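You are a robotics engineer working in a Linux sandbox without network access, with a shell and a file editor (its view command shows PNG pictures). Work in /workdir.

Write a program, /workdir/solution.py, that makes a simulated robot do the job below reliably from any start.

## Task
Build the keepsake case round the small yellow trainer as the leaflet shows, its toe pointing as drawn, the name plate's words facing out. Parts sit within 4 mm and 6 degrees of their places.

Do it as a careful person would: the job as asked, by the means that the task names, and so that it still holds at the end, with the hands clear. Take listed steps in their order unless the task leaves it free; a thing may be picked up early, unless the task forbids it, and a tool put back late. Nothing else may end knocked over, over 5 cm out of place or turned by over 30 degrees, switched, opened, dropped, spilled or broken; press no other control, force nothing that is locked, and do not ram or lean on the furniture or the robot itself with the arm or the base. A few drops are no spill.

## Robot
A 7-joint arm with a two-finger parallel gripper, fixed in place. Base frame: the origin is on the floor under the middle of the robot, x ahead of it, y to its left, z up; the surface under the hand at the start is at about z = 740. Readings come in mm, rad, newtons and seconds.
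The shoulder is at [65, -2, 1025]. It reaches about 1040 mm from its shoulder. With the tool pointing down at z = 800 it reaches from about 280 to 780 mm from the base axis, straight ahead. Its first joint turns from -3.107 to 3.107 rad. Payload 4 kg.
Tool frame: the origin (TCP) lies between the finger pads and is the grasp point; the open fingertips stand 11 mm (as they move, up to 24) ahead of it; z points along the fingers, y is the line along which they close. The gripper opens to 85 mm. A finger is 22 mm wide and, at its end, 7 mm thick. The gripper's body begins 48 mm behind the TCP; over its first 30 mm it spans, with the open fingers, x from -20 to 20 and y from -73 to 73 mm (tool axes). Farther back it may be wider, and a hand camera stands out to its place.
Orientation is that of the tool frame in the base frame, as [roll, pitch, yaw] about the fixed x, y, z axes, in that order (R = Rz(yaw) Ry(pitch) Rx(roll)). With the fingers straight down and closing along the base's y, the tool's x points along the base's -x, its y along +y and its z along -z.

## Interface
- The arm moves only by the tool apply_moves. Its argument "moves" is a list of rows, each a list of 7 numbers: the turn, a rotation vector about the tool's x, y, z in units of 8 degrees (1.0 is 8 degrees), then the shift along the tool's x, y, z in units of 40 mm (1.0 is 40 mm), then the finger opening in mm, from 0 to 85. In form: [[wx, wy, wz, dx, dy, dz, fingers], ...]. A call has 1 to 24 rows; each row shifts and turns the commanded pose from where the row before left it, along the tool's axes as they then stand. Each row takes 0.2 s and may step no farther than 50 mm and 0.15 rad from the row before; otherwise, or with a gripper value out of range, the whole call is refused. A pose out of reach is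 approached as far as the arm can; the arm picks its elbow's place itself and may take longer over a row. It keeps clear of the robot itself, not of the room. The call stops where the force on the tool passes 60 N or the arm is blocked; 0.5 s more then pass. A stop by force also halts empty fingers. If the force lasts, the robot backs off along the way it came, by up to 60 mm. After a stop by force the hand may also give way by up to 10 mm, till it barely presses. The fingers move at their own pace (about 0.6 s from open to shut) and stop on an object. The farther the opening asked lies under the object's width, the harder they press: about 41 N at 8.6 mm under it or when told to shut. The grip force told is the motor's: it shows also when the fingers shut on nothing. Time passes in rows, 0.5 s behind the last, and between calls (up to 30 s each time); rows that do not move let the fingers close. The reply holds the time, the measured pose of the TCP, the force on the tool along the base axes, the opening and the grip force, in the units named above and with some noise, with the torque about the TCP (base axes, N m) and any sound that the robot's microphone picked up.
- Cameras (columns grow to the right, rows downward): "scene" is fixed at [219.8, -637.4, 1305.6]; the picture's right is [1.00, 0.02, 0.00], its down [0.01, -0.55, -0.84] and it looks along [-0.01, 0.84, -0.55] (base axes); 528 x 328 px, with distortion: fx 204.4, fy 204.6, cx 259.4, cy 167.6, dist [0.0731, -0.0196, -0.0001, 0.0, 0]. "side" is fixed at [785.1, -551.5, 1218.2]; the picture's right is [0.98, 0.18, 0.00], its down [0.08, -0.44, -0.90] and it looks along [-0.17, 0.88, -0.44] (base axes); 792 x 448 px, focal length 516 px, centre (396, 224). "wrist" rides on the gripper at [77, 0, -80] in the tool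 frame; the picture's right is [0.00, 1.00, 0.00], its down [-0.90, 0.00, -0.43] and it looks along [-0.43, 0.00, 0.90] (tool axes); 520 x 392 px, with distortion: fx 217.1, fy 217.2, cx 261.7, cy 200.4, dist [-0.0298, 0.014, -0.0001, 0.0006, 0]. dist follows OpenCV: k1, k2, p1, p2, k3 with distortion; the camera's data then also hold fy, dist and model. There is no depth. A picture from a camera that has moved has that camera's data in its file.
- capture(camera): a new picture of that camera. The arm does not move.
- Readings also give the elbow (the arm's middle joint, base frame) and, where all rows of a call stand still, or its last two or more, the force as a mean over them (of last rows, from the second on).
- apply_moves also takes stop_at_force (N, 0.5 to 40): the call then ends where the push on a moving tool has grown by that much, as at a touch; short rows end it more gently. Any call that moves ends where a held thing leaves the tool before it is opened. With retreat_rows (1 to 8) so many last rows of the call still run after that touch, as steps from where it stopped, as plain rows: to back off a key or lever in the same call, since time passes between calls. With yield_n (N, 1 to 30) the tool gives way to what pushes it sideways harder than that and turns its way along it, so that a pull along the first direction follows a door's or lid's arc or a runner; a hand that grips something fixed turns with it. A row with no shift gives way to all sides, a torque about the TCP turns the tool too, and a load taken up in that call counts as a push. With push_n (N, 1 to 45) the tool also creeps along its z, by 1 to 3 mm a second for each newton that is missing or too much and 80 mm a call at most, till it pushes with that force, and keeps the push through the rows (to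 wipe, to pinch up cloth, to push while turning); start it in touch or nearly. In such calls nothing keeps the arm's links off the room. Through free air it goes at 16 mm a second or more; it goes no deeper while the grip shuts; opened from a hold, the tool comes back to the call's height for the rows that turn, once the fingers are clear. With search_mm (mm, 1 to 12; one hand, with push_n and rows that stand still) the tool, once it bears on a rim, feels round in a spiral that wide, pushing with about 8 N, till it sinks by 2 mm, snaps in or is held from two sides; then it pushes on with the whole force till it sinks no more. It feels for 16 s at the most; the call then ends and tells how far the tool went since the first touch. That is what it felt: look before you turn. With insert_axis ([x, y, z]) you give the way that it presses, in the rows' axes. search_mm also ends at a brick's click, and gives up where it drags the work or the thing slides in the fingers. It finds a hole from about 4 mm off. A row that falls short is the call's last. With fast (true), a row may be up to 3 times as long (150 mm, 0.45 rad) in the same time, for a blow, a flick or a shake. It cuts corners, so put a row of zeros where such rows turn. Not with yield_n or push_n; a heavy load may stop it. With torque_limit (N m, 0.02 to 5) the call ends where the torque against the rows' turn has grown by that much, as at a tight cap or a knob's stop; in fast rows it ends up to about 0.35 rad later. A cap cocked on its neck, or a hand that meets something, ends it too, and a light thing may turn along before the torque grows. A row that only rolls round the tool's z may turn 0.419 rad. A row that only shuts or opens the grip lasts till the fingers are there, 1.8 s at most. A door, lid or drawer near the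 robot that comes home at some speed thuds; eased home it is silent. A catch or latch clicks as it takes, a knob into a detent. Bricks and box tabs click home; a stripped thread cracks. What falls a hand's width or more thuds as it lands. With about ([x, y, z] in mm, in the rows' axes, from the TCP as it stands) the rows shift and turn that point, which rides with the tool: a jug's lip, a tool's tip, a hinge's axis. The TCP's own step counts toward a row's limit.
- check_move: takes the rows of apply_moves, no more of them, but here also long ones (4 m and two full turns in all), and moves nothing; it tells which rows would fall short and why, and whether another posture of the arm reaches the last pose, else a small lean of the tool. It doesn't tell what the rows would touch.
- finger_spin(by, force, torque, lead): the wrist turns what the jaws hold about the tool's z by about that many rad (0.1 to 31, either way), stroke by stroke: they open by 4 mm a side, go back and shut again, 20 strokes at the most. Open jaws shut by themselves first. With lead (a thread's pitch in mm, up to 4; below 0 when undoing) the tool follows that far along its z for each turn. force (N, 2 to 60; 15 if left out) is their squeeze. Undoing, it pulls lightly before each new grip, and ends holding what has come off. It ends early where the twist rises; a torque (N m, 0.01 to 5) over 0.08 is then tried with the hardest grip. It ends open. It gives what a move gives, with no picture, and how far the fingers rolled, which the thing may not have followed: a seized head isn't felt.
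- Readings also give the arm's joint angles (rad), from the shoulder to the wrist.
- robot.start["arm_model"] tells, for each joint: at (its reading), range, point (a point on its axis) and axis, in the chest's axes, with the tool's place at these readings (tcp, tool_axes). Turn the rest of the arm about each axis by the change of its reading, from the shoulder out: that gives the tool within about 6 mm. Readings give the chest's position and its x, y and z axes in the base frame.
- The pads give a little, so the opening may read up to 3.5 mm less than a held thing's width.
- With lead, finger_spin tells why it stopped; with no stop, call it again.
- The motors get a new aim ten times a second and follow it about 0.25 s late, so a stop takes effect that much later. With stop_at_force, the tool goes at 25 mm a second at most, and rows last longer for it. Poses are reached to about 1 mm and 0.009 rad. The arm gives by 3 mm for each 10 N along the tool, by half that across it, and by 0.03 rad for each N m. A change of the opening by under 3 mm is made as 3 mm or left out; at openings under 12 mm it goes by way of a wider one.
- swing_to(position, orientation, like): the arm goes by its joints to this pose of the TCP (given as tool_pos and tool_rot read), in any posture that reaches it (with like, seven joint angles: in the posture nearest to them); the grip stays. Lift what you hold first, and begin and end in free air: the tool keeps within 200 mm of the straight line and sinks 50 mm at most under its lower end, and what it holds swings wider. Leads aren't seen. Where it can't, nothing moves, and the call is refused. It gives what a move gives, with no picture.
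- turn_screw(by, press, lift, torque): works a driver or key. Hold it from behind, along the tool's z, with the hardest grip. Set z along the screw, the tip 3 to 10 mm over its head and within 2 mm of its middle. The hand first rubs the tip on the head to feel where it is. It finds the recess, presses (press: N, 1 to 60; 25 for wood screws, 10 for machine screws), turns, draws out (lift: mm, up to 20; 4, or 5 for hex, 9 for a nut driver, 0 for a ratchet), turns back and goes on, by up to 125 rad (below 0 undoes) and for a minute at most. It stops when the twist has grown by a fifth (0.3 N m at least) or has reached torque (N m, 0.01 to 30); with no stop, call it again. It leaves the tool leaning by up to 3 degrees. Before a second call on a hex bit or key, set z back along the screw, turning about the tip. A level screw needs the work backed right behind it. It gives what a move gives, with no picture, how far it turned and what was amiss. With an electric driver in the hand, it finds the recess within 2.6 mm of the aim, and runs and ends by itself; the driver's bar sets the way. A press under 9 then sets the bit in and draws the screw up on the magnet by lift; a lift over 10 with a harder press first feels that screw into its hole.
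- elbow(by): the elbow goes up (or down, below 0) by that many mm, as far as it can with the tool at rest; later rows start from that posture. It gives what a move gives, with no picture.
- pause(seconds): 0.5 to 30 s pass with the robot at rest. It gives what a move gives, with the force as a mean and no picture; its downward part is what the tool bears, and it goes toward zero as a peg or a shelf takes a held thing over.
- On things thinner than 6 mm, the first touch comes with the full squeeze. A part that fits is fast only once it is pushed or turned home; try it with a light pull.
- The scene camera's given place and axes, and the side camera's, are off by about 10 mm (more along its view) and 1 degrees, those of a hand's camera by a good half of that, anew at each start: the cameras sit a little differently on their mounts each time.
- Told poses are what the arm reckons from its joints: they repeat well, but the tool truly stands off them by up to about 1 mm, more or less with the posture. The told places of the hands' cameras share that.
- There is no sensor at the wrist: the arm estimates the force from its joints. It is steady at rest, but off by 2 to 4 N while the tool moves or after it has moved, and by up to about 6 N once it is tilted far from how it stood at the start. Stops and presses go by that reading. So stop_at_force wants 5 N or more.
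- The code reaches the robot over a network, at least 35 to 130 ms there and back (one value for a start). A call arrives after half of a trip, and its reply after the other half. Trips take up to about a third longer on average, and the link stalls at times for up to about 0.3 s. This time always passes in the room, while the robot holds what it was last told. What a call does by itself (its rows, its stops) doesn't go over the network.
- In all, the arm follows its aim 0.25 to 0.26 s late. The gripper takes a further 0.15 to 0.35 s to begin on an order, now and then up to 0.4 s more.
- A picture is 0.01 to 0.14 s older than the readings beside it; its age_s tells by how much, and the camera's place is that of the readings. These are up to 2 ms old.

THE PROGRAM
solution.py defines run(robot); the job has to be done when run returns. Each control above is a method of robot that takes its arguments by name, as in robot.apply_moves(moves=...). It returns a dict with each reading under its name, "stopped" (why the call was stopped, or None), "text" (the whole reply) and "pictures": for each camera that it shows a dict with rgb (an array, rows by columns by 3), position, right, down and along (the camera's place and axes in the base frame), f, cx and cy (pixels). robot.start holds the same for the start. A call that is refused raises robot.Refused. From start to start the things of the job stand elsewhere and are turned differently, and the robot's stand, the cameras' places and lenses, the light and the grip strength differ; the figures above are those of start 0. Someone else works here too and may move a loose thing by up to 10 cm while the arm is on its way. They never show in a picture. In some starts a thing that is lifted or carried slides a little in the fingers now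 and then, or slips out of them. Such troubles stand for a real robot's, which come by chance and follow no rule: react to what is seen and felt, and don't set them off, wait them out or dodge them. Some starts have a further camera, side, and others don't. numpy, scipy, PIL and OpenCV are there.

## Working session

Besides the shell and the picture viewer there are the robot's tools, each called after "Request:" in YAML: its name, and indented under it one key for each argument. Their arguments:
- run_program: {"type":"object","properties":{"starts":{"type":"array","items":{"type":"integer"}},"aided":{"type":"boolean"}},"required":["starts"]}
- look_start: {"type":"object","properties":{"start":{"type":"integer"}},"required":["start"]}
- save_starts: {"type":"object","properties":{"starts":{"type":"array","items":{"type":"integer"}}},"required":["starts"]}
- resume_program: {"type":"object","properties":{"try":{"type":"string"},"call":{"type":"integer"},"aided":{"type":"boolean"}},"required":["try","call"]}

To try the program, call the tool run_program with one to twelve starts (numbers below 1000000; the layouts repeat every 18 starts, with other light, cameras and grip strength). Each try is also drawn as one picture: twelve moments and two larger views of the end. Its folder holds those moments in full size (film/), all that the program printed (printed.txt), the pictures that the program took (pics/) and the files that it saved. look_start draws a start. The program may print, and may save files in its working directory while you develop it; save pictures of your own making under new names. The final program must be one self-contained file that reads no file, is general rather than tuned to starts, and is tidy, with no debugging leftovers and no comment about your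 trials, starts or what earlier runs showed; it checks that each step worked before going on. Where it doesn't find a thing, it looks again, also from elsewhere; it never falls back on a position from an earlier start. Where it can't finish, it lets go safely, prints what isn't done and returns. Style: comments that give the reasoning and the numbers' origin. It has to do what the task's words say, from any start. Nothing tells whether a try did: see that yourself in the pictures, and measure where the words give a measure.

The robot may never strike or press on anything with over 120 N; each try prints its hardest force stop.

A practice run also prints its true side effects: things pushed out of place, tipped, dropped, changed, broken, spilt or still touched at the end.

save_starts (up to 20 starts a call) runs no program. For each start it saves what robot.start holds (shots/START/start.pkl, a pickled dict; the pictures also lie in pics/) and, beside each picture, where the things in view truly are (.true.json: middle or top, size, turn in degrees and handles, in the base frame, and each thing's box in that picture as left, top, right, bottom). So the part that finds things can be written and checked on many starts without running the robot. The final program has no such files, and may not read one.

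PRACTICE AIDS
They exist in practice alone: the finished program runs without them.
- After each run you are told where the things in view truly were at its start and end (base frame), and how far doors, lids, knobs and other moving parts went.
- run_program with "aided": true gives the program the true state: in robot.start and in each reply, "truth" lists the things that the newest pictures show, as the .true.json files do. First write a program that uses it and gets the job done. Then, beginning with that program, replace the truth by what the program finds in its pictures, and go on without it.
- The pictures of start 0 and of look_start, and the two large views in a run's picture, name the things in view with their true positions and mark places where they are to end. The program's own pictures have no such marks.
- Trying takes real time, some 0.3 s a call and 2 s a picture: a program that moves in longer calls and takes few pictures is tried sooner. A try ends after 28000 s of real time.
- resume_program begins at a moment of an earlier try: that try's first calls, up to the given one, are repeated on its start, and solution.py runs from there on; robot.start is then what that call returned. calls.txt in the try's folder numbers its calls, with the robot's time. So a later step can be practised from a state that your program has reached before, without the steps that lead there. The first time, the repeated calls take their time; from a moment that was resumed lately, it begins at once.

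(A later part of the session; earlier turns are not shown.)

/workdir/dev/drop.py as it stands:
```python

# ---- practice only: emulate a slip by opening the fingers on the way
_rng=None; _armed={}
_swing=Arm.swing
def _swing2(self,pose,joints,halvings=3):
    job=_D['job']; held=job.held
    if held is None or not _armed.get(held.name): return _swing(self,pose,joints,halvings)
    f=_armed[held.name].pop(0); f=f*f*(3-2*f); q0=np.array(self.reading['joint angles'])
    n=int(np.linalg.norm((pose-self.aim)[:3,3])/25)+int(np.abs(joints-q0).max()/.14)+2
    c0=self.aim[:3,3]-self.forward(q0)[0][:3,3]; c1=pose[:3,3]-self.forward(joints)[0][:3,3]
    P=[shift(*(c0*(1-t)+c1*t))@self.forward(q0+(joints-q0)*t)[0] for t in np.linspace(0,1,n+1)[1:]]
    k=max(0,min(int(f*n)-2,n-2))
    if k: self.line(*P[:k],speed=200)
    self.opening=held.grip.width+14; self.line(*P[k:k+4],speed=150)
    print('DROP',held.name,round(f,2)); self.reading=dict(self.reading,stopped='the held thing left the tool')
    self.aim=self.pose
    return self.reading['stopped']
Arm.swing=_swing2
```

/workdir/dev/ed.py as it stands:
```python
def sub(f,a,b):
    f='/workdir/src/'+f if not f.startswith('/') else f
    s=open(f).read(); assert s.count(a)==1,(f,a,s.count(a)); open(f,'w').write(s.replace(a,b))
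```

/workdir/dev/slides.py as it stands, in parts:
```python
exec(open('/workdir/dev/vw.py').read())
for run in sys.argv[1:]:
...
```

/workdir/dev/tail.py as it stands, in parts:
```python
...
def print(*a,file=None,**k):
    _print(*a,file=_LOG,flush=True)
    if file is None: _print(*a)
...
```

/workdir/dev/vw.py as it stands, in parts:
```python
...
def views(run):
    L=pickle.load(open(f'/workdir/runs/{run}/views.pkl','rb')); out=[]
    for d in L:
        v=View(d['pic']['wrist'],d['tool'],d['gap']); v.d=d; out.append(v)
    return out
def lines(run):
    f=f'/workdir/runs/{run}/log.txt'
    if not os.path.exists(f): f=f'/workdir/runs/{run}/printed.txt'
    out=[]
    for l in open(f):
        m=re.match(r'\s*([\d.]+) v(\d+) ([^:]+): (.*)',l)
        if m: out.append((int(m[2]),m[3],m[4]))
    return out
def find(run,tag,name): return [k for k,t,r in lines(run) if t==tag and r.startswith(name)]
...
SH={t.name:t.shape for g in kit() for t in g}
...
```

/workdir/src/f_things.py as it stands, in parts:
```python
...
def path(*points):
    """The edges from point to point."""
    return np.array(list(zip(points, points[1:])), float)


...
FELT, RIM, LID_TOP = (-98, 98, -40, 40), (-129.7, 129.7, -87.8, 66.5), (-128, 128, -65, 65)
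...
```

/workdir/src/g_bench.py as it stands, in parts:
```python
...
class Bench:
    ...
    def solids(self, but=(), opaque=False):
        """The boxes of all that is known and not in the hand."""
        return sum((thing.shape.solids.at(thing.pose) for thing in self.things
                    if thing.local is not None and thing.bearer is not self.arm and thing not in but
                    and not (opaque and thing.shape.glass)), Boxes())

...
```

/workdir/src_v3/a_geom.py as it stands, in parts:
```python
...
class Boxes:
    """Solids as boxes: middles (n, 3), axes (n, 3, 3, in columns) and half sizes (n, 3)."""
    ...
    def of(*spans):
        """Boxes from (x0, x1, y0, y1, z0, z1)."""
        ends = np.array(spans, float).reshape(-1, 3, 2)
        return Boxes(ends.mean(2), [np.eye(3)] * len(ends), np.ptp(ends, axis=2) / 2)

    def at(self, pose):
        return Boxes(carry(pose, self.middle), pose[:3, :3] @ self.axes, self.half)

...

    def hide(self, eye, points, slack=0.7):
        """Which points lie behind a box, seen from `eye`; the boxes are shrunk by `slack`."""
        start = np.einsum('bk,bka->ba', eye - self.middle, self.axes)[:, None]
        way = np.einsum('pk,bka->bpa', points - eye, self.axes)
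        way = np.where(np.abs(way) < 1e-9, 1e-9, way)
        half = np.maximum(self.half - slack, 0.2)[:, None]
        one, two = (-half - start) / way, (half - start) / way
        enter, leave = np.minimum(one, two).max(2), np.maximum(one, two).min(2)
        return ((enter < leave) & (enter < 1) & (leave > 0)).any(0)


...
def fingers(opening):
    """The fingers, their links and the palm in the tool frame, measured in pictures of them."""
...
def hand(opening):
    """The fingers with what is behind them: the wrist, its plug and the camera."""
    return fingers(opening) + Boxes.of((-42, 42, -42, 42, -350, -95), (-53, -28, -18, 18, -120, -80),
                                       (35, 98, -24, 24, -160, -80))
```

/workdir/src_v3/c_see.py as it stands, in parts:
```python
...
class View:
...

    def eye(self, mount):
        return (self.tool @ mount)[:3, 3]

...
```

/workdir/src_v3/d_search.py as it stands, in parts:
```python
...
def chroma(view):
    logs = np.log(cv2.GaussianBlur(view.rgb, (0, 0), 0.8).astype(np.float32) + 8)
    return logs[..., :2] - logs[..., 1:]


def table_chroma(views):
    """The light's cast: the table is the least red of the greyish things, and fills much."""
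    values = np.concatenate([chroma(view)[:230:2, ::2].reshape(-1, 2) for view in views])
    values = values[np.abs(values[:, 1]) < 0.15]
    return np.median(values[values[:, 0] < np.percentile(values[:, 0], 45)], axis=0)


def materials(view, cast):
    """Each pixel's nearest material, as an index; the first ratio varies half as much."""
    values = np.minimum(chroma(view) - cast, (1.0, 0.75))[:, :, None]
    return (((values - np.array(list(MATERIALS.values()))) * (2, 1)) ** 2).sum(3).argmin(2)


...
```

Request:
run_program:
  starts: [11]
  aided: true

```text
start 11: the program ran to its end; ended at 205 s after 97 calls; force stops 0; side effects: none; picture: runs/019_start11/film.png
truly, at the start (base frame, mm): oak case base middle [336.0, 259.0, 750.0], turned 46.0 degrees; case back wall middle [162.0, 521.0, 809.0], turned 43.0 degrees; grooved post middle [485.0, 66.0, 809.0], turned -43.0 degrees; grooved post middle [529.0, 25.0, 809.0], turned -43.0 degrees; small yellow trainer middle [596.0, 140.0, 785.0], turned 47.0 degrees; short pane middle [206.0, 373.0, 799.0], turned 43.0 degrees; short pane middle [308.0, 468.0, 799.0], turned 43.0 degrees; long pane middle [209.0, 472.0, 799.0], turned 43.0 degrees; name plate middle [471.0, 7.0, 764.0], turned -43.0 degrees; oak case lid middle [740.0, -17.0, 767.0], turned 147.0 degrees; pane rack middle [210.0, 470.0, 753.0], turned -47.0 degrees
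truly, at the end (base frame, mm): oak case base middle [336.0, 259.0, 750.0], turned 46.0 degrees; case back wall middle [162.0, 521.0, 809.0], turned 43.0 degrees; grooved post middle [485.0, 66.0, 809.0], turned -43.0 degrees; grooved post middle [529.0, 25.0, 809.0], turned -43.0 degrees; small yellow trainer middle [596.0, 140.0, 785.0], turned 47.0 degrees; short pane middle [558.0, 307.0, 741.0], turned 33.0 degrees; short pane middle [308.0, 468.0, 799.0], turned 43.0 degrees; long pane middle [209.0, 472.0, 799.0], turned 43.0 degrees; name plate middle [471.0, 7.0, 764.0], turned -43.0 degrees; oak case lid middle [740.0, -17.0, 767.0], turned 147.0 degrees; leaflet middle [602.0, 508.0, 873.0], turned -49.0 degrees; case lid board middle [613.0, 50.0, 752.0], turned -43.0 degrees; pane rack middle [210.0, 470.0, 753.0], turned -47.0 degrees
(np.float64(70.62433342167184), array([559.48, 296.4 , 740.  ]))
laid [([553.0, 306.0, 741.0], 30.0, 90)] 70.4 [ 1.  0. -1.]
touch [ 0.24 -0.21 -1.3   0.02  0.    0.03] [ 0.1 -0.3  0.7]
press [-0.9 -1.2  5.3]
dragged [-1.9 -0.3  4.7] [561.66 311.   740.     0.     0.    45.  ]
after drag [([558.0, 307.0, 741.0], 33.0, 90)] 50.4 [ 0.4  0.5 -1. ]
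touch 1.7376447935104125 [ 1.5 -0.5  2.1]
pushed [([559.0, 305.0, 741.0], 33.0, 90)] 60.8 [-0.2  2.9  2. ]
raised 30 [([560.0, 303.0, 741.0], 33.0, 90)] 60.4 [ 0.3  0.3 -0.4]
after [([560.0, 303.0, 741.0], 33.0, 90)] 60.4 [0.4 0.5 1.1]
touch 2.123066403093503 [-0.7 -0.5  0.8]
pushed [([558.0, 307.0, 741.0], 33.0, 90)] 60.4 [-0.7 -1.1 -0.3]
raised 30 [([558.0, 307.0, 741.0], 33.0, 90)] 60.4 [-0.2 -1.2  0.3]
after [([558.0, 307.0, 741.0], 33.0, 90)] 60.4 [ 0.2 -0.4  0.4]
cpu 38
```

```bash
cd /workdir
cat src/[a-z]_*.py dev/tail.py dev/drop.py dev/exp_drop.py > solution.py; echo "KINDS=[['left pane','right pane','long pane','name plate']]" >> solution.py; python3 -m py_compile solution.py
```

```text
(no output)
```

Request:
run_program:
  starts: [1,6,10,11,13,20]
  aided: true

```text
start 1: the program ran to its end; ended at 749 s after 333 calls; force stops 0; side effects: none; picture: runs/020_start1/film.png
truly, at the start (base frame, mm): oak case base middle [448.0, 219.0, 750.0], turned 22.0 degrees; case back wall middle [228.0, 447.0, 809.0], turned 49.0 degrees; grooved post middle [543.0, -5.0, 809.0], turned -37.0 degrees; grooved post middle [591.0, -41.0, 809.0], turned -37.0 degrees; small yellow trainer middle [646.0, 81.0, 785.0], turned 53.0 degrees; short pane middle [286.0, 303.0, 799.0], turned 49.0 degrees; short pane middle [378.0, 408.0, 799.0], turned 49.0 degrees; long pane middle [279.0, 402.0, 799.0], turned 49.0 degrees; name plate middle [535.0, -65.0, 764.0], turned -37.0 degrees; oak case lid middle [805.0, -52.0, 767.0], turned 11.0 degrees; pane rack middle [281.0, 400.0, 753.0], turned -41.0 degrees; leaflet middle [665.0, 410.0, 873.0], turned -47.0 degrees; case lid board middle [672.0, -8.0, 752.0], turned -37.0 degrees
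truly, at the end (base frame, mm): oak case base middle [448.0, 219.0, 750.0], turned 22.0 degrees; case back wall middle [425.0, 275.0, 804.0], turned 22.0 degrees; grooved post middle [357.0, 139.0, 805.0], turned 22.0 degrees; grooved post middle [568.0, 224.0, 805.0], turned 112.0 degrees; small yellow trainer middle [443.0, 230.0, 797.0], turned 23.0 degrees; short pane middle [376.0, 186.0, 844.0], turned 103.0 degrees; short pane middle [405.0, 344.0, 756.0], turned 50.0 degrees; long pane middle [480.0, 163.0, 783.0], turned 67.0 degrees; name plate middle [496.0, 44.0, 741.0], turned -128.0 degrees; oak case lid middle [805.0, -52.0, 767.0], turned 11.0 degrees; case lid board middle [672.0, -8.0, 752.0], turned -37.0 degrees; leaflet middle [665.0, 410.0, 873.0], turned -47.0 degrees; pane rack middle [281.0, 400.0, 753.0], turned -41.0 degrees
['left pane', 'right pane', 'long pane', 'name plate']
DROP left pane 1
slipped left pane [ 338.89  186.52 1001.93    0.28   -0.06  111.61] [286.81 301.83 848.93   0.     0.    48.46]
left pane ([343.0, 192.0, 881.0], 93.0, 60)
DROP right pane 0.71
slipped right pane [ 518.82  304.62 1002.32    0.12   -0.06   99.29] [379.54 406.75 849.42   0.     0.    48.49]
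right pane ([405.0, 344.0, 756.0], 50.0, 95)
DROP long pane 0.95
slipped long pane [ 462.52  181.64 1002.38   -0.03   -0.01   22.12] [281.11 400.28 848.98   0.     0.    48.44]
long pane ([474.0, 201.0, 855.0], 23.0, 30)
DROP name plate 0.78
slipped name plate [488.26 130.28 931.94   0.13  -0.08  13.82] [535.07 -64.43 779.34   0.     0.   -36.92]
name plate ([496.0, 44.0, 741.0], -128.0, 90)
cpu 43

start 6: the program ran to its end; ended at 738 s after 344 calls; force stops 0; side effects: none; picture: runs/020_start6/film.png
truly, at the start (base frame, mm): oak case base middle [563.0, 262.0, 750.0], turned 55.0 degrees; case back wall middle [317.0, 520.0, 809.0], turned 45.0 degrees; grooved post middle [632.0, 79.0, 809.0], turned -45.0 degrees; grooved post middle [674.0, 37.0, 809.0], turned -45.0 degrees; small yellow trainer middle [745.0, 149.0, 785.0], turned 45.0 degrees; short pane middle [367.0, 373.0, 799.0], turned 45.0 degrees; short pane middle [465.0, 473.0, 799.0], turned 45.0 degrees; long pane middle [366.0, 472.0, 799.0], turned 45.0 degrees; name plate middle [615.0, 20.0, 764.0], turned -45.0 degrees; oak case lid middle [837.0, -66.0, 765.0], turned 18.0 degrees
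truly, at the end (base frame, mm): oak case base middle [563.0, 262.0, 750.0], turned 55.0 degrees; case back wall middle [514.0, 296.0, 804.0], turned 55.0 degrees; grooved post middle [530.0, 146.0, 804.0], turned 55.0 degrees; grooved post middle [661.0, 331.0, 804.0], turned 144.0 degrees; small yellow trainer middle [556.0, 266.0, 797.0], turned 52.0 degrees; short pane middle [604.0, 200.0, 762.0], turned -132.0 degrees; short pane middle [462.0, 352.0, 741.0], turned -43.0 degrees; long pane middle [488.0, 370.0, 754.0], turned 50.0 degrees; name plate middle [620.0, 138.0, 741.0], turned 48.0 degrees; oak case lid middle [838.0, -66.0, 765.0], turned 18.0 degrees; case lid board middle [759.0, 58.0, 752.0], turned -45.0 degrees; leaflet middle [715.0, 533.0, 873.0], turned -49.0 degrees; pane rack middle [366.0, 472.0, 753.0], turned -44.0 degrees
['left pane', 'right pane', 'long pane', 'name plate']
slipped left post [ 631.67   79.4  1017.77    0.09   -0.04  -45.89] [631.66  79.18 867.87   0.     0.   -46.02]
Trouble with the left post: the left post slipped out of the fingers.
DROP left pane 1
slipped left pane [ 488.74  175.49 1002.54   -0.02    0.07  -35.41] [367.73 372.2  848.74   0.     0.    45.35]
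left pane ([617.0, 185.0, 758.0], -138.0, 106)
DROP right pane 0.68
slipped right pane [ 589.33  392.7  1002.05    0.13    1.61  -15.94] [465.77 472.05 848.52   0.     0.    45.68]
right pane ([463.0, 352.0, 741.0], -43.0, 90)
DROP long pane 0.43
slipped long pane [ 503.36  366.92 1001.73    0.32    0.09   50.36] [367.49 471.3  848.83   0.     0.    45.42]
long pane ([488.0, 370.0, 754.0], 50.0, 80)
DROP name plate 0.67
slipped name plate [624.   169.43 932.67  -0.    -0.22  28.6 ] [615.72  21.01 779.57   0.     0.   -44.53]
name plate ([620.0, 138.0, 741.0], 48.0, 90)
cpu 43

start 10: the program ran to its end; ended at 802 s after 389 calls; force stops 0; side effects: none; picture: runs/020_start10/film.png
truly, at the start (base frame, mm): oak case base middle [515.0, 301.0, 750.0], turned -152.0 degrees; case back wall middle [267.0, 556.0, 809.0], turned 46.0 degrees; grooved post middle [592.0, 132.0, 809.0], turned -42.0 degrees; grooved post middle [636.0, 92.0, 809.0], turned -42.0 degrees; small yellow trainer middle [702.0, 208.0, 785.0], turned 48.0 degrees; short pane middle [319.0, 410.0, 799.0], turned 46.0 degrees; short pane middle [416.0, 511.0, 799.0], turned 46.0 degrees; long pane middle [317.0, 509.0, 799.0], turned 46.0 degrees; name plate middle [578.0, 73.0, 764.0], turned -42.0 degrees; oak case lid middle [865.0, 72.0, 767.0], turned -14.0 degrees; pane rack middle [318.0, 508.0, 753.0], turned -44.0 degrees
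truly, at the end (base frame, mm): oak case base middle [515.0, 301.0, 750.0], turned -152.0 degrees; case back wall middle [543.0, 247.0, 804.0], turned -152.0 degrees; grooved post middle [596.0, 389.0, 804.0], turned -152.0 degrees; grooved post middle [396.0, 283.0, 804.0], turned -63.0 degrees; small yellow trainer middle [520.0, 293.0, 797.0], turned -153.0 degrees; short pane middle [525.0, 569.0, 766.0], turned -50.0 degrees; short pane middle [468.0, 433.0, 741.0], turned 45.0 degrees; long pane middle [449.0, 364.0, 759.0], turned 19.0 degrees; name plate middle [491.0, 248.0, 786.0], turned -83.0 degrees; oak case lid middle [865.0, 72.0, 767.0], turned -14.0 degrees; case lid board middle [720.0, 118.0, 752.0], turned -42.0 degrees; pane rack middle [317.0, 508.0, 753.0], turned -44.0 degrees; leaflet middle [742.0, 497.0, 873.0], turned -48.0 degrees
['left pane', 'right pane', 'long pane', 'name plate']
Trouble with the trainer: the trainer is not seen in its place.
DROP left pane 0.98
slipped left pane [ 619.78  343.88 1001.31    0.29   -0.05  117.91] [320.41 408.37 848.81   0.     0.    46.42]
left pane ([526.0, 569.0, 766.0], -51.0, 120)
DROP right pane 0.84
slipped right pane [ 426.46  261.34 1005.     -0.17   -0.26  111.78] [417.02 509.32 848.3    0.     0.    46.49]
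right pane ([468.0, 433.0, 741.0], 45.0, 90)
DROP long pane 0.85
slipped long pane [ 486.7   350.44 1001.65    0.05   -0.11   29.28] [318.4  507.26 848.85   0.     0.    46.33]
long pane ([449.0, 364.0, 759.0], 19.0, 74)
DROP name plate 0.79
slipped name plate [ 509.95  315.76  931.37   -0.03    0.15 -134.4 ] [578.72  73.2  779.27   0.     0.   -41.98]
name plate ([491.0, 248.0, 786.0], -83.0, 90)
cpu 42

start 11: the program ran to its end; ended at 750 s after 393 calls; force stops 0; side effects: kc end0 on the floor; picture: runs/020_start11/film.png
truly, at the start (base frame, mm): oak case base middle [336.0, 259.0, 750.0], turned 46.0 degrees; case back wall middle [162.0, 521.0, 809.0], turned 43.0 degrees; grooved post middle [485.0, 66.0, 809.0], turned -43.0 degrees; grooved post middle [529.0, 25.0, 809.0], turned -43.0 degrees; small yellow trainer middle [596.0, 140.0, 785.0], turned 47.0 degrees; short pane middle [206.0, 373.0, 799.0], turned 43.0 degrees; short pane middle [308.0, 468.0, 799.0], turned 43.0 degrees; long pane middle [209.0, 472.0, 799.0], turned 43.0 degrees; name plate middle [471.0, 7.0, 764.0], turned -43.0 degrees; oak case lid middle [740.0, -17.0, 767.0], turned 147.0 degrees; pane rack middle [210.0, 470.0, 753.0], turned -47.0 degrees
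truly, at the end (base frame, mm): oak case base middle [336.0, 259.0, 750.0], turned 46.0 degrees; case back wall middle [292.0, 301.0, 804.0], turned 46.0 degrees; grooved post middle [286.0, 150.0, 804.0], turned 46.0 degrees; grooved post middle [443.0, 313.0, 804.0], turned 136.0 degrees; small yellow trainer middle [328.0, 266.0, 797.0], turned 46.0 degrees; short pane middle [251.0, 371.0, 1.0], turned 148.0 degrees; short pane middle [451.0, 374.0, 754.0], turned 72.0 degrees; long pane middle [300.0, 335.0, 789.0], turned 48.0 degrees; name plate middle [389.0, 172.0, 741.0], turned 35.0 degrees; oak case lid middle [740.0, -17.0, 767.0], turned 147.0 degrees; case lid board middle [613.0, 50.0, 752.0], turned -43.0 degrees; leaflet middle [602.0, 508.0, 873.0], turned -49.0 degrees; pane rack middle [210.0, 470.0, 753.0], turned -47.0 degrees
['left pane', 'right pane', 'long pane', 'name plate']
DROP left pane 0.67
slipped left pane [ 251.64  229.46 1005.5    -0.11   -0.1   -22.29] [207.42 370.91 849.     0.     0.    43.24]
left pane ([251.0, 371.0, 1.0], 148.0, 90)
DROP right pane 0.9
slipped right pane [ 407.75  346.53 1002.96    0.15    0.13  -44.29] [309.69 466.92 849.16   0.     0.    43.22]
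right pane ([451.0, 374.0, 754.0], 72.0, 95)
DROP long pane 0.47
slipped long pane [ 327.07  336.94 1005.02    0.46    0.06   44.8 ] [210.65 469.98 848.42   0.     0.    43.1 ]
long pane ([300.0, 335.0, 789.0], 48.0, 13)
DROP name plate 1
slipped name plate [383.13 214.28 931.88  -0.23  -0.2   45.96] [471.03   6.05 779.48   0.     0.   -42.73]
name plate ([389.0, 172.0, 741.0], 35.0, 90)
cpu 43

start 13: the program ran to its end; ended at 894 s after 464 calls; force stops 0; side effects: none; picture: runs/020_start13/film.png
truly, at the start (base frame, mm): oak case base middle [461.0, 404.0, 750.0], turned -51.0 degrees; case back wall middle [231.0, 684.0, 809.0], turned 36.0 degrees; grooved post middle [548.0, 217.0, 809.0], turned -43.0 degrees; grooved post middle [592.0, 176.0, 809.0], turned -43.0 degrees; small yellow trainer middle [659.0, 291.0, 785.0], turned 47.0 degrees; short pane middle [255.0, 531.0, 799.0], turned 36.0 degrees; short pane middle [368.0, 613.0, 799.0], turned 36.0 degrees; long pane middle [271.0, 629.0, 799.0], turned 36.0 degrees; name plate middle [534.0, 158.0, 764.0], turned -43.0 degrees; oak case lid middle [819.0, 144.0, 764.0], turned -94.0 degrees; case lid board middle [676.0, 201.0, 752.0], turned -43.0 degrees; pane rack middle [272.0, 627.0, 753.0], turned -54.0 degrees
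truly, at the end (base frame, mm): oak case base middle [460.0, 404.0, 750.0], turned -51.0 degrees; case back wall middle [507.0, 442.0, 804.0], turned -51.0 degrees; grooved post middle [357.0, 463.0, 805.0], turned -51.0 degrees; grooved post middle [501.0, 291.0, 804.0], turned 39.0 degrees; small yellow trainer middle [469.0, 413.0, 797.0], turned -51.0 degrees; short pane middle [302.0, 492.0, 765.0], turned 43.0 degrees; short pane middle [390.0, 563.0, 772.0], turned 37.0 degrees; long pane middle [407.0, 409.0, 825.0], turned 115.0 degrees; name plate middle [472.0, 243.0, 741.0], turned -39.0 degrees; oak case lid middle [819.0, 144.0, 764.0], turned -94.0 degrees; case lid board middle [676.0, 201.0, 752.0], turned -43.0 degrees; leaflet middle [706.0, 627.0, 873.0], turned -54.0 degrees; pane rack middle [270.0, 629.0, 753.0], turned -53.0 degrees
['left pane', 'right pane', 'long pane', 'name plate']
Trouble with the right post: the right post does not go in.
SLID right post [  1.04  -0.    -0.11  -0.   -10.34  -0.  ]
Trouble with the trainer: the trainer is no longer where it was seen.
DROP left pane 0.2
slipped left pane [ 320.05  521.29 1002.75    0.09    0.03   37.18] [256.72 530.24 848.75   0.     0.    35.79]
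left pane ([303.0, 491.0, 767.0], 43.0, 70)
DROP right pane 0.11
slipped right pane [ 424.44  560.17 1004.81    0.25    0.45   37.19] [370.29 612.16 849.13   0.     0.    36.03]
right pane ([392.0, 562.0, 776.0], 38.0, 58)
DROP long pane 0.86
slipped long pane [ 426.51  400.57 1005.48    0.12   -0.35  122.33] [273.25 627.34 849.38   0.     0.    35.95]
long pane ([406.0, 409.0, 825.0], 115.0, 26)
DROP name plate 0.5
slipped name plate [471.94 288.33 931.91  -0.15  -0.04 -47.6 ] [535.24 157.63 779.21   0.     0.   -42.92]
name plate ([472.0, 243.0, 741.0], -39.0, 90)
cpu 48

start 20: the program ran to its end; ended at 771 s after 362 calls; force stops 0; side effects: none; picture: runs/020_start20/film.png
truly, at the start (base frame, mm): oak case base middle [589.0, 336.0, 750.0], turned 56.0 degrees; case back wall middle [369.0, 552.0, 809.0], turned 41.0 degrees; grooved post middle [669.0, 122.0, 809.0], turned -46.0 degrees; grooved post middle [710.0, 78.0, 809.0], turned -46.0 degrees; small yellow trainer middle [784.0, 189.0, 785.0], turned 44.0 degrees; short pane middle [405.0, 402.0, 799.0], turned 41.0 degrees; short pane middle [512.0, 493.0, 799.0], turned 41.0 degrees; long pane middle [413.0, 501.0, 799.0], turned 41.0 degrees; name plate middle [651.0, 64.0, 764.0], turned -46.0 degrees; oak case lid middle [915.0, 26.0, 767.0], turned 82.0 degrees; pane rack middle [414.0, 499.0, 753.0], turned -49.0 degrees
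truly, at the end (base frame, mm): oak case base middle [558.0, 315.0, 750.0], turned 64.0 degrees; case back wall middle [503.0, 342.0, 804.0], turned 64.0 degrees; grooved post middle [543.0, 197.0, 804.0], turned 64.0 degrees; grooved post middle [643.0, 399.0, 804.0], turned 154.0 degrees; small yellow trainer middle [549.0, 320.0, 797.0], turned 64.0 degrees; short pane middle [524.0, 218.0, 805.0], turned -7.0 degrees; short pane middle [813.0, 345.0, 772.0], turned 45.0 degrees; long pane middle [576.0, 317.0, 810.0], turned 63.0 degrees; name plate middle [678.0, 93.0, 779.0], turned 138.0 degrees; oak case lid middle [915.0, 26.0, 767.0], turned 82.0 degrees; case lid board middle [795.0, 97.0, 752.0], turned -46.0 degrees
['left pane', 'right pane', 'long pane', 'name plate']
Trouble with the trainer: the trainer is not seen in its place.
DROP left pane 1
slipped left pane [ 496.87  218.59 1001.89    0.06   -0.13  -26.47] [407.08 400.3  848.59   0.     0.    40.65]
left pane ([524.0, 218.0, 806.0], 63.0, 90)
DROP right pane 0.88
slipped right pane [ 599.53  421.8  1001.97    0.13   -0.09  -26.5 ] [513.12 491.19 848.87   0.     0.    40.72]
right pane ([813.0, 345.0, 772.0], 45.0, 90)
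DROP long pane 1
slipped long pane [ 592.78  298.   1002.49   -0.02   -0.15   63.43] [414.46 499.06 848.99   0.     0.    40.53]
long pane ([576.0, 317.0, 810.0], 63.0, 12)
DROP name plate 0.2
slipped name plate [649.71 123.93 931.4    0.01   0.09 -16.26] [650.61  63.23 779.2    0.     0.   -46.41]
name plate ([678.0, 93.0, 779.0], 138.0, 90)
cpu 46
```

```bash
cd /workdir; cat > /tmp/m.py <<'E'
exec(open('/workdir/dev/vw.py').read())
import glob
ims=[];gs=[]
for r in sorted(glob.glob('/workdir/runs/020_*')):
    r=os.path.basename(r); V=views(r)
    for k,t,x in lines(r):
        if t=='near' and 'pane' in x:
            v=V[k-2]; im=v.rgb[0:280,100:420].copy(); cv2.putText(im,r[9:]+' '+x,(3,14),0,.5,(255,0,255),1); ims.append(im)
            c=cv2.GaussianBlur(chroma(v),(0,0),1.)-table_chroma(V[:4]); g=(c[...,1]-c[...,0])/2
            gs.append(np.repeat(np.clip((g[0:280,100:420]+.03)*2200,0,255).astype(np.uint8)[...,None],3,2))
print(len(ims))
ims=ims[:12];gs=gs[:12]
M=np.vstack([np.hstack(L[i:i+6]) for i in (0,6) for L in (ims,gs)])
cv2.imwrite('/tmp/m.png',M[...,::-1])
E
python3 /tmp/m.py
```

```text
17
```

View /tmp/m.png

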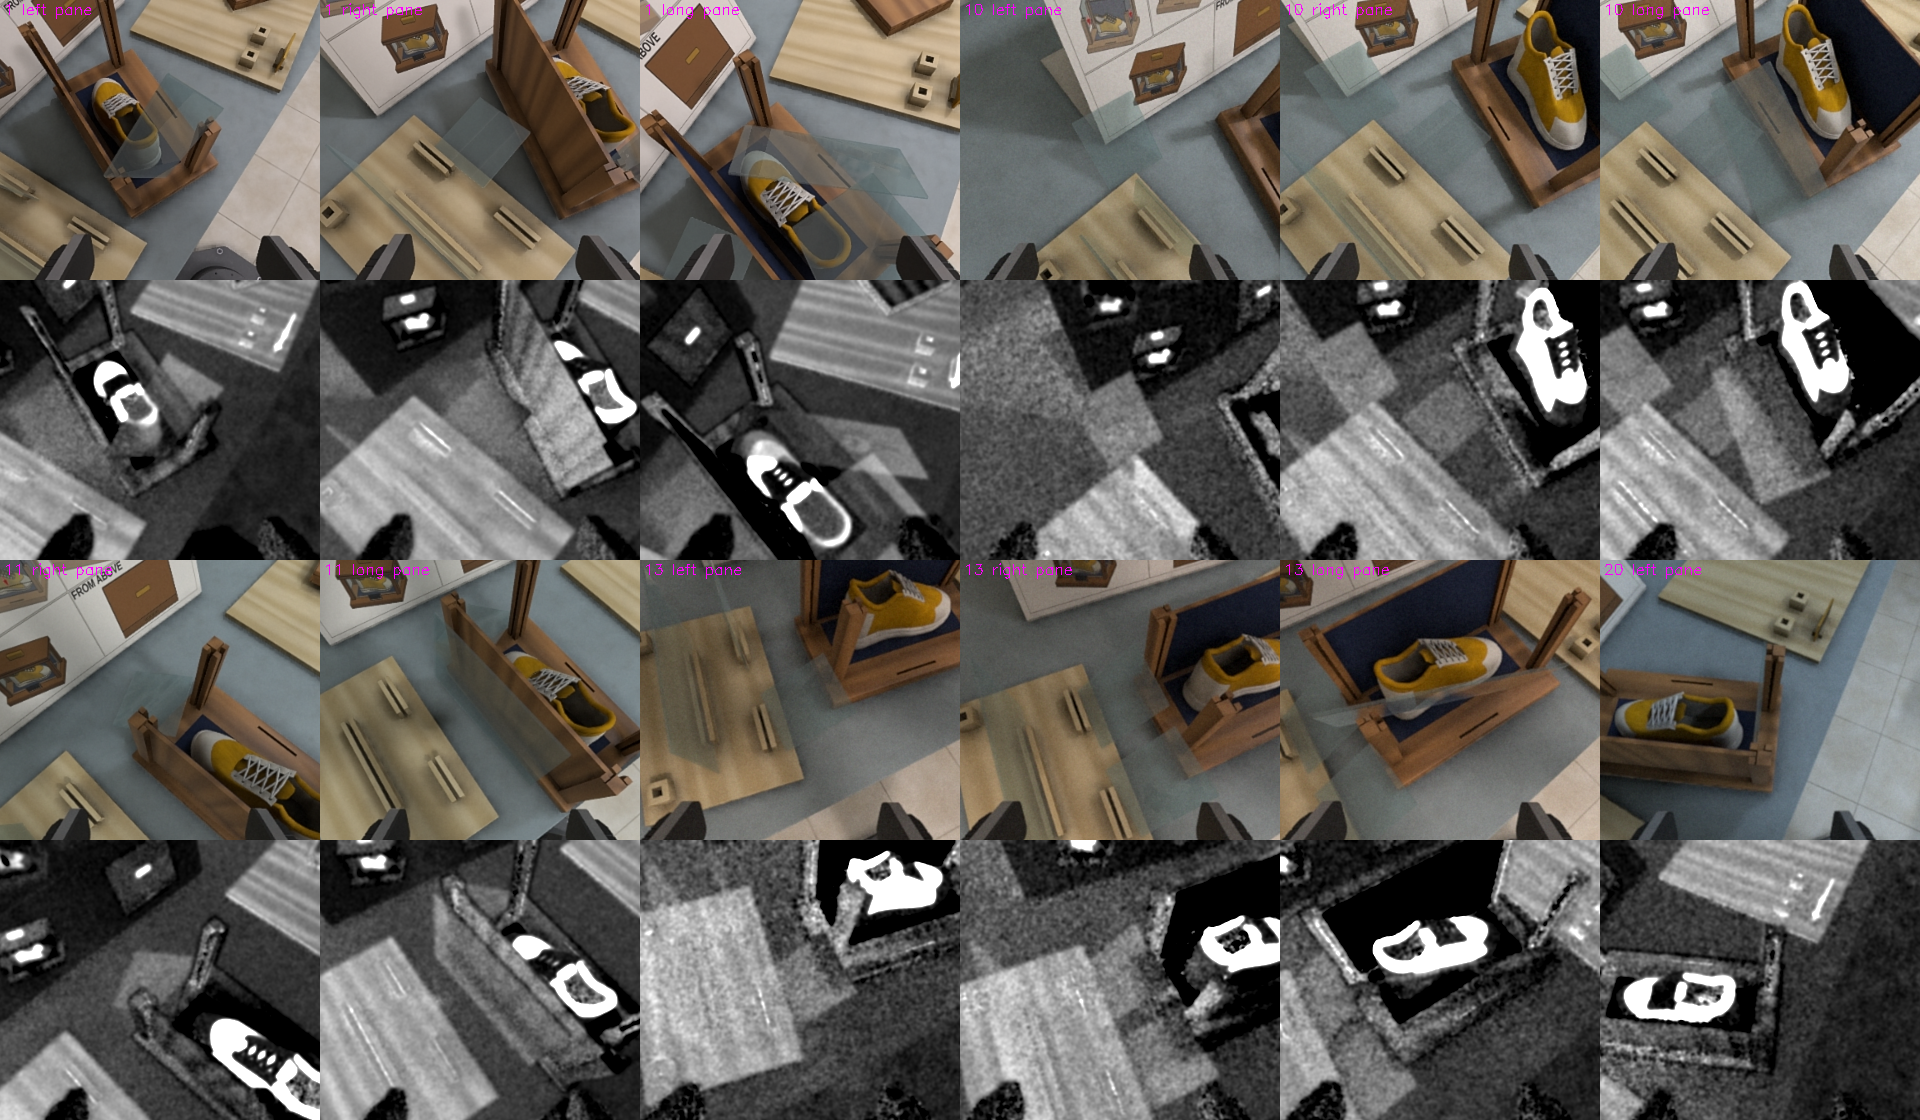

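```bash
cd /workdir; cat > /tmp/e.py <<'E'
exec(open('/workdir/dev/ed.py').read())
sub('a_geom.py','''    def hide(self, eye, points, slack=0.7):
        """Which points lie behind a box, seen from `eye`; the boxes are shrunk by `slack`."""
        start = np.einsum('bk,bka->ba', eye - self.middle, self.axes)[:, None]
        way = np.einsum('pk,bka->bpa', points - eye, self.axes)
        way = np.where(np.abs(way) < 1e-9, 1e-9, way)
        half = np.maximum(self.half - slack, 0.2)[:, None]
        one, two = (-half - start) / way, (half - start) / way
        enter, leave = np.minimum(one, two).max(2), np.maximum(one, two).min(2)
        return ((enter < leave) & (enter < 1) & (leave > 0)).any(0)
''','''    def depth(self, eye, rays, slack=0.0):
        """After how many of their lengths the rays from `eye` meet a box that is shrunk by `slack`."""
        start = np.einsum('bk,bka->ba', eye - self.middle, self.axes)[:, None]
        way = rays @ self.axes
        way = np.where(np.abs(way) < 1e-9, 1e-9, way)
        half = np.maximum(self.half - slack, 0.2)[:, None]
        one, two = (-half - start) / way, (half - start) / way
        enter, leave = np.minimum(one, two).max(2), np.maximum(one, two).min(2)
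        return np.where((enter < leave) & (leave > 0), enter, np.inf).min(0, initial=np.inf)

    def hide(self, eye, points, slack=0.7):
        """Which points lie behind a box, seen from `eye`."""
        return self.depth(eye, points - eye, slack) < 1
''')
sub('c_see.py','''    def eye(self, mount):''','''    def rays(self, mount):
        """The line of sight of every pixel, row by row, as a unit vector."""
        pixels = np.indices(self.rgb.shape[1::-1], float).T.reshape(-1, 1, 2)
        flat = cv2.undistortPoints((pixels - self.centre) / self.focal, np.eye(3), np.array(self.dist))
        rays = np.c_[flat[:, 0], np.ones(len(flat))] @ (self.tool @ mount)[:3, :3].T
        return rays / np.linalg.norm(rays, axis=1)[:, None]

    def eye(self, mount):''')
E
python3 /tmp/e.py
cat > /tmp/g.py <<'E'
exec(open('/workdir/dev/vw.py').read())
for run in ['020_start1','020_start6','020_start10','020_start11','020_start13','020_start20']:
    V=views(run); cast=table_chroma(V[:4]); acc={}
    ks=list(range(4,8))+find(run,'located','back wall')+find(run,'located','left pane')+find(run,'located','right pane')[:0]
    for k in ks:
        v=V[k]; m=V[-1].d['mount']; T=v.d['things']; rays=v.rays(m); eye=v.eye(m)
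        G={'table':Boxes.of((-1500,1500,-1500,1500,700,740)),'hand':hand(85).at(v.tool)}; G['hand']=fingers(v.opening).at(v.tool)
        for n,p in T.items():
            if not SH[n].glass: G[n]=SH[n].solids.at(p)
        G['felt']=Boxes.of((*FELT,0,1.3)).at(T['base'])
        D=np.array([b.depth(eye,rays) for b in G.values()]); own=D.argmin(0).reshape(392,520); d=D.min(0)
        gl=sum((SH[n].solids.at(p).depth(eye,rays)<d).astype(int) for n,p in T.items() if SH[n].glass).reshape(392,520)
        c=cv2.GaussianBlur(chroma(v),(0,0),1.)-cast; lab=materials(v,cast)
        for i,n in enumerate(G):
            for g in (0,1):
                mask=cv2.erode(((own==i)&(gl==g)).astype(np.uint8),np.ones((7,7)))>0
                if n=='table': mask&=(c[...,0]<.04)
                acc.setdefault((n,g),[]).append(c[mask])
    print(run)
    for n in('table','rack','base','felt','back wall','leaflet'):
        s=''
        for g in(0,1):
            x=np.concatenate(acc[n,g])
            if len(x)>100: s+='  g%d n%5d r %.3f±%.3f b %.3f±%.3f gr %.3f±%.3f'%(g,len(x),*[f(y) for y in(x[:,0],x[:,1],(x[:,1]-x[:,0])/2) for f in(np.median,lambda y:np.subtract(*np.percentile(y,[84,16]))/2)])
        if run in('020_start1','020_start13') or n in('table','rack'): print('  %-9s'%n,s)
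E
python3 /tmp/g.py
```

```text
020_start1
  table       g0 n272585 r 0.003±0.007 b -0.005±0.014 gr -0.002±0.007  g1 n 5553 r -0.051±0.023 b 0.020±0.016 gr 0.037±0.010
  rack        g0 n65292 r 0.173±0.018 b 0.256±0.032 gr 0.042±0.009  g1 n33981 r 0.070±0.037 b 0.199±0.037 gr 0.059±0.010
  base        g0 n73235 r 0.355±0.033 b 0.335±0.079 gr -0.008±0.023  g1 n  677 r 0.140±0.023 b 0.176±0.036 gr 0.022±0.010
  felt        g0 n56093 r -0.049±0.026 b -0.317±0.040 gr -0.132±0.009
  back wall   g0 n12608 r 0.313±0.055 b 0.318±0.104 gr 0.004±0.025  g1 n 1942 r 0.014±0.014 b -0.022±0.014 gr -0.017±0.006
  leaflet     g0 n70229 r 0.097±0.138 b 0.053±0.168 gr -0.022±0.010
020_start6
  table       g0 n303209 r 0.002±0.007 b -0.004±0.013 gr -0.002±0.006  g1 n 5363 r -0.050±0.014 b 0.021±0.013 gr 0.037±0.009
  rack        g0 n58745 r 0.173±0.018 b 0.251±0.030 gr 0.041±0.009  g1 n28727 r 0.079±0.038 b 0.205±0.035 gr 0.059±0.010
020_start10
  table       g0 n296389 r -0.001±0.008 b -0.005±0.012 gr -0.001±0.007  g1 n 4014 r -0.057±0.011 b 0.018±0.011 gr 0.038±0.009
  rack        g0 n54710 r 0.171±0.017 b 0.261±0.033 gr 0.046±0.010  g1 n22496 r 0.078±0.040 b 0.210±0.041 gr 0.060±0.010
020_start11
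  table       g0 n273793 r 0.003±0.006 b -0.001±0.009 gr -0.002±0.005  g1 n 5142 r -0.048±0.022 b 0.020±0.011 gr 0.036±0.013
  rack        g0 n72244 r 0.178±0.018 b 0.261±0.035 gr 0.043±0.010  g1 n38825 r 0.080±0.045 b 0.206±0.042 gr 0.057±0.010
020_start13
  table       g0 n342076 r 0.005±0.009 b 0.001±0.010 gr -0.002±0.007  g1 n 6470 r -0.049±0.017 b 0.020±0.014 gr 0.037±0.008
  rack        g0 n56025 r 0.183±0.016 b 0.269±0.032 gr 0.044±0.011  g1 n26689 r 0.093±0.037 b 0.223±0.035 gr 0.059±0.011
  base        g0 n76658 r 0.349±0.046 b 0.334±0.099 gr -0.006±0.024  g1 n  590 r 0.154±0.040 b 0.201±0.039 gr 0.024±0.013
  felt        g0 n59891 r -0.046±0.034 b -0.308±0.046 gr -0.129±0.017
  back wall   g0 n15782 r 0.291±0.073 b 0.290±0.148 gr -0.001±0.041  g1 n 1201 r 0.007±0.036 b -0.005±0.044 gr -0.004±0.010
  leaflet     g0 n51411 r 0.106±0.151 b 0.067±0.175 gr -0.019±0.014
020_start20
  table       g0 n243506 r 0.001±0.008 b -0.006±0.014 gr -0.003±0.008  g1 n 5570 r -0.046±0.025 b 0.018±0.020 gr 0.034±0.009
  rack        g0 n71785 r 0.175±0.015 b 0.251±0.027 gr 0.039±0.008  g1 n40218 r 0.064±0.039 b 0.181±0.037 gr 0.057±0.009
```

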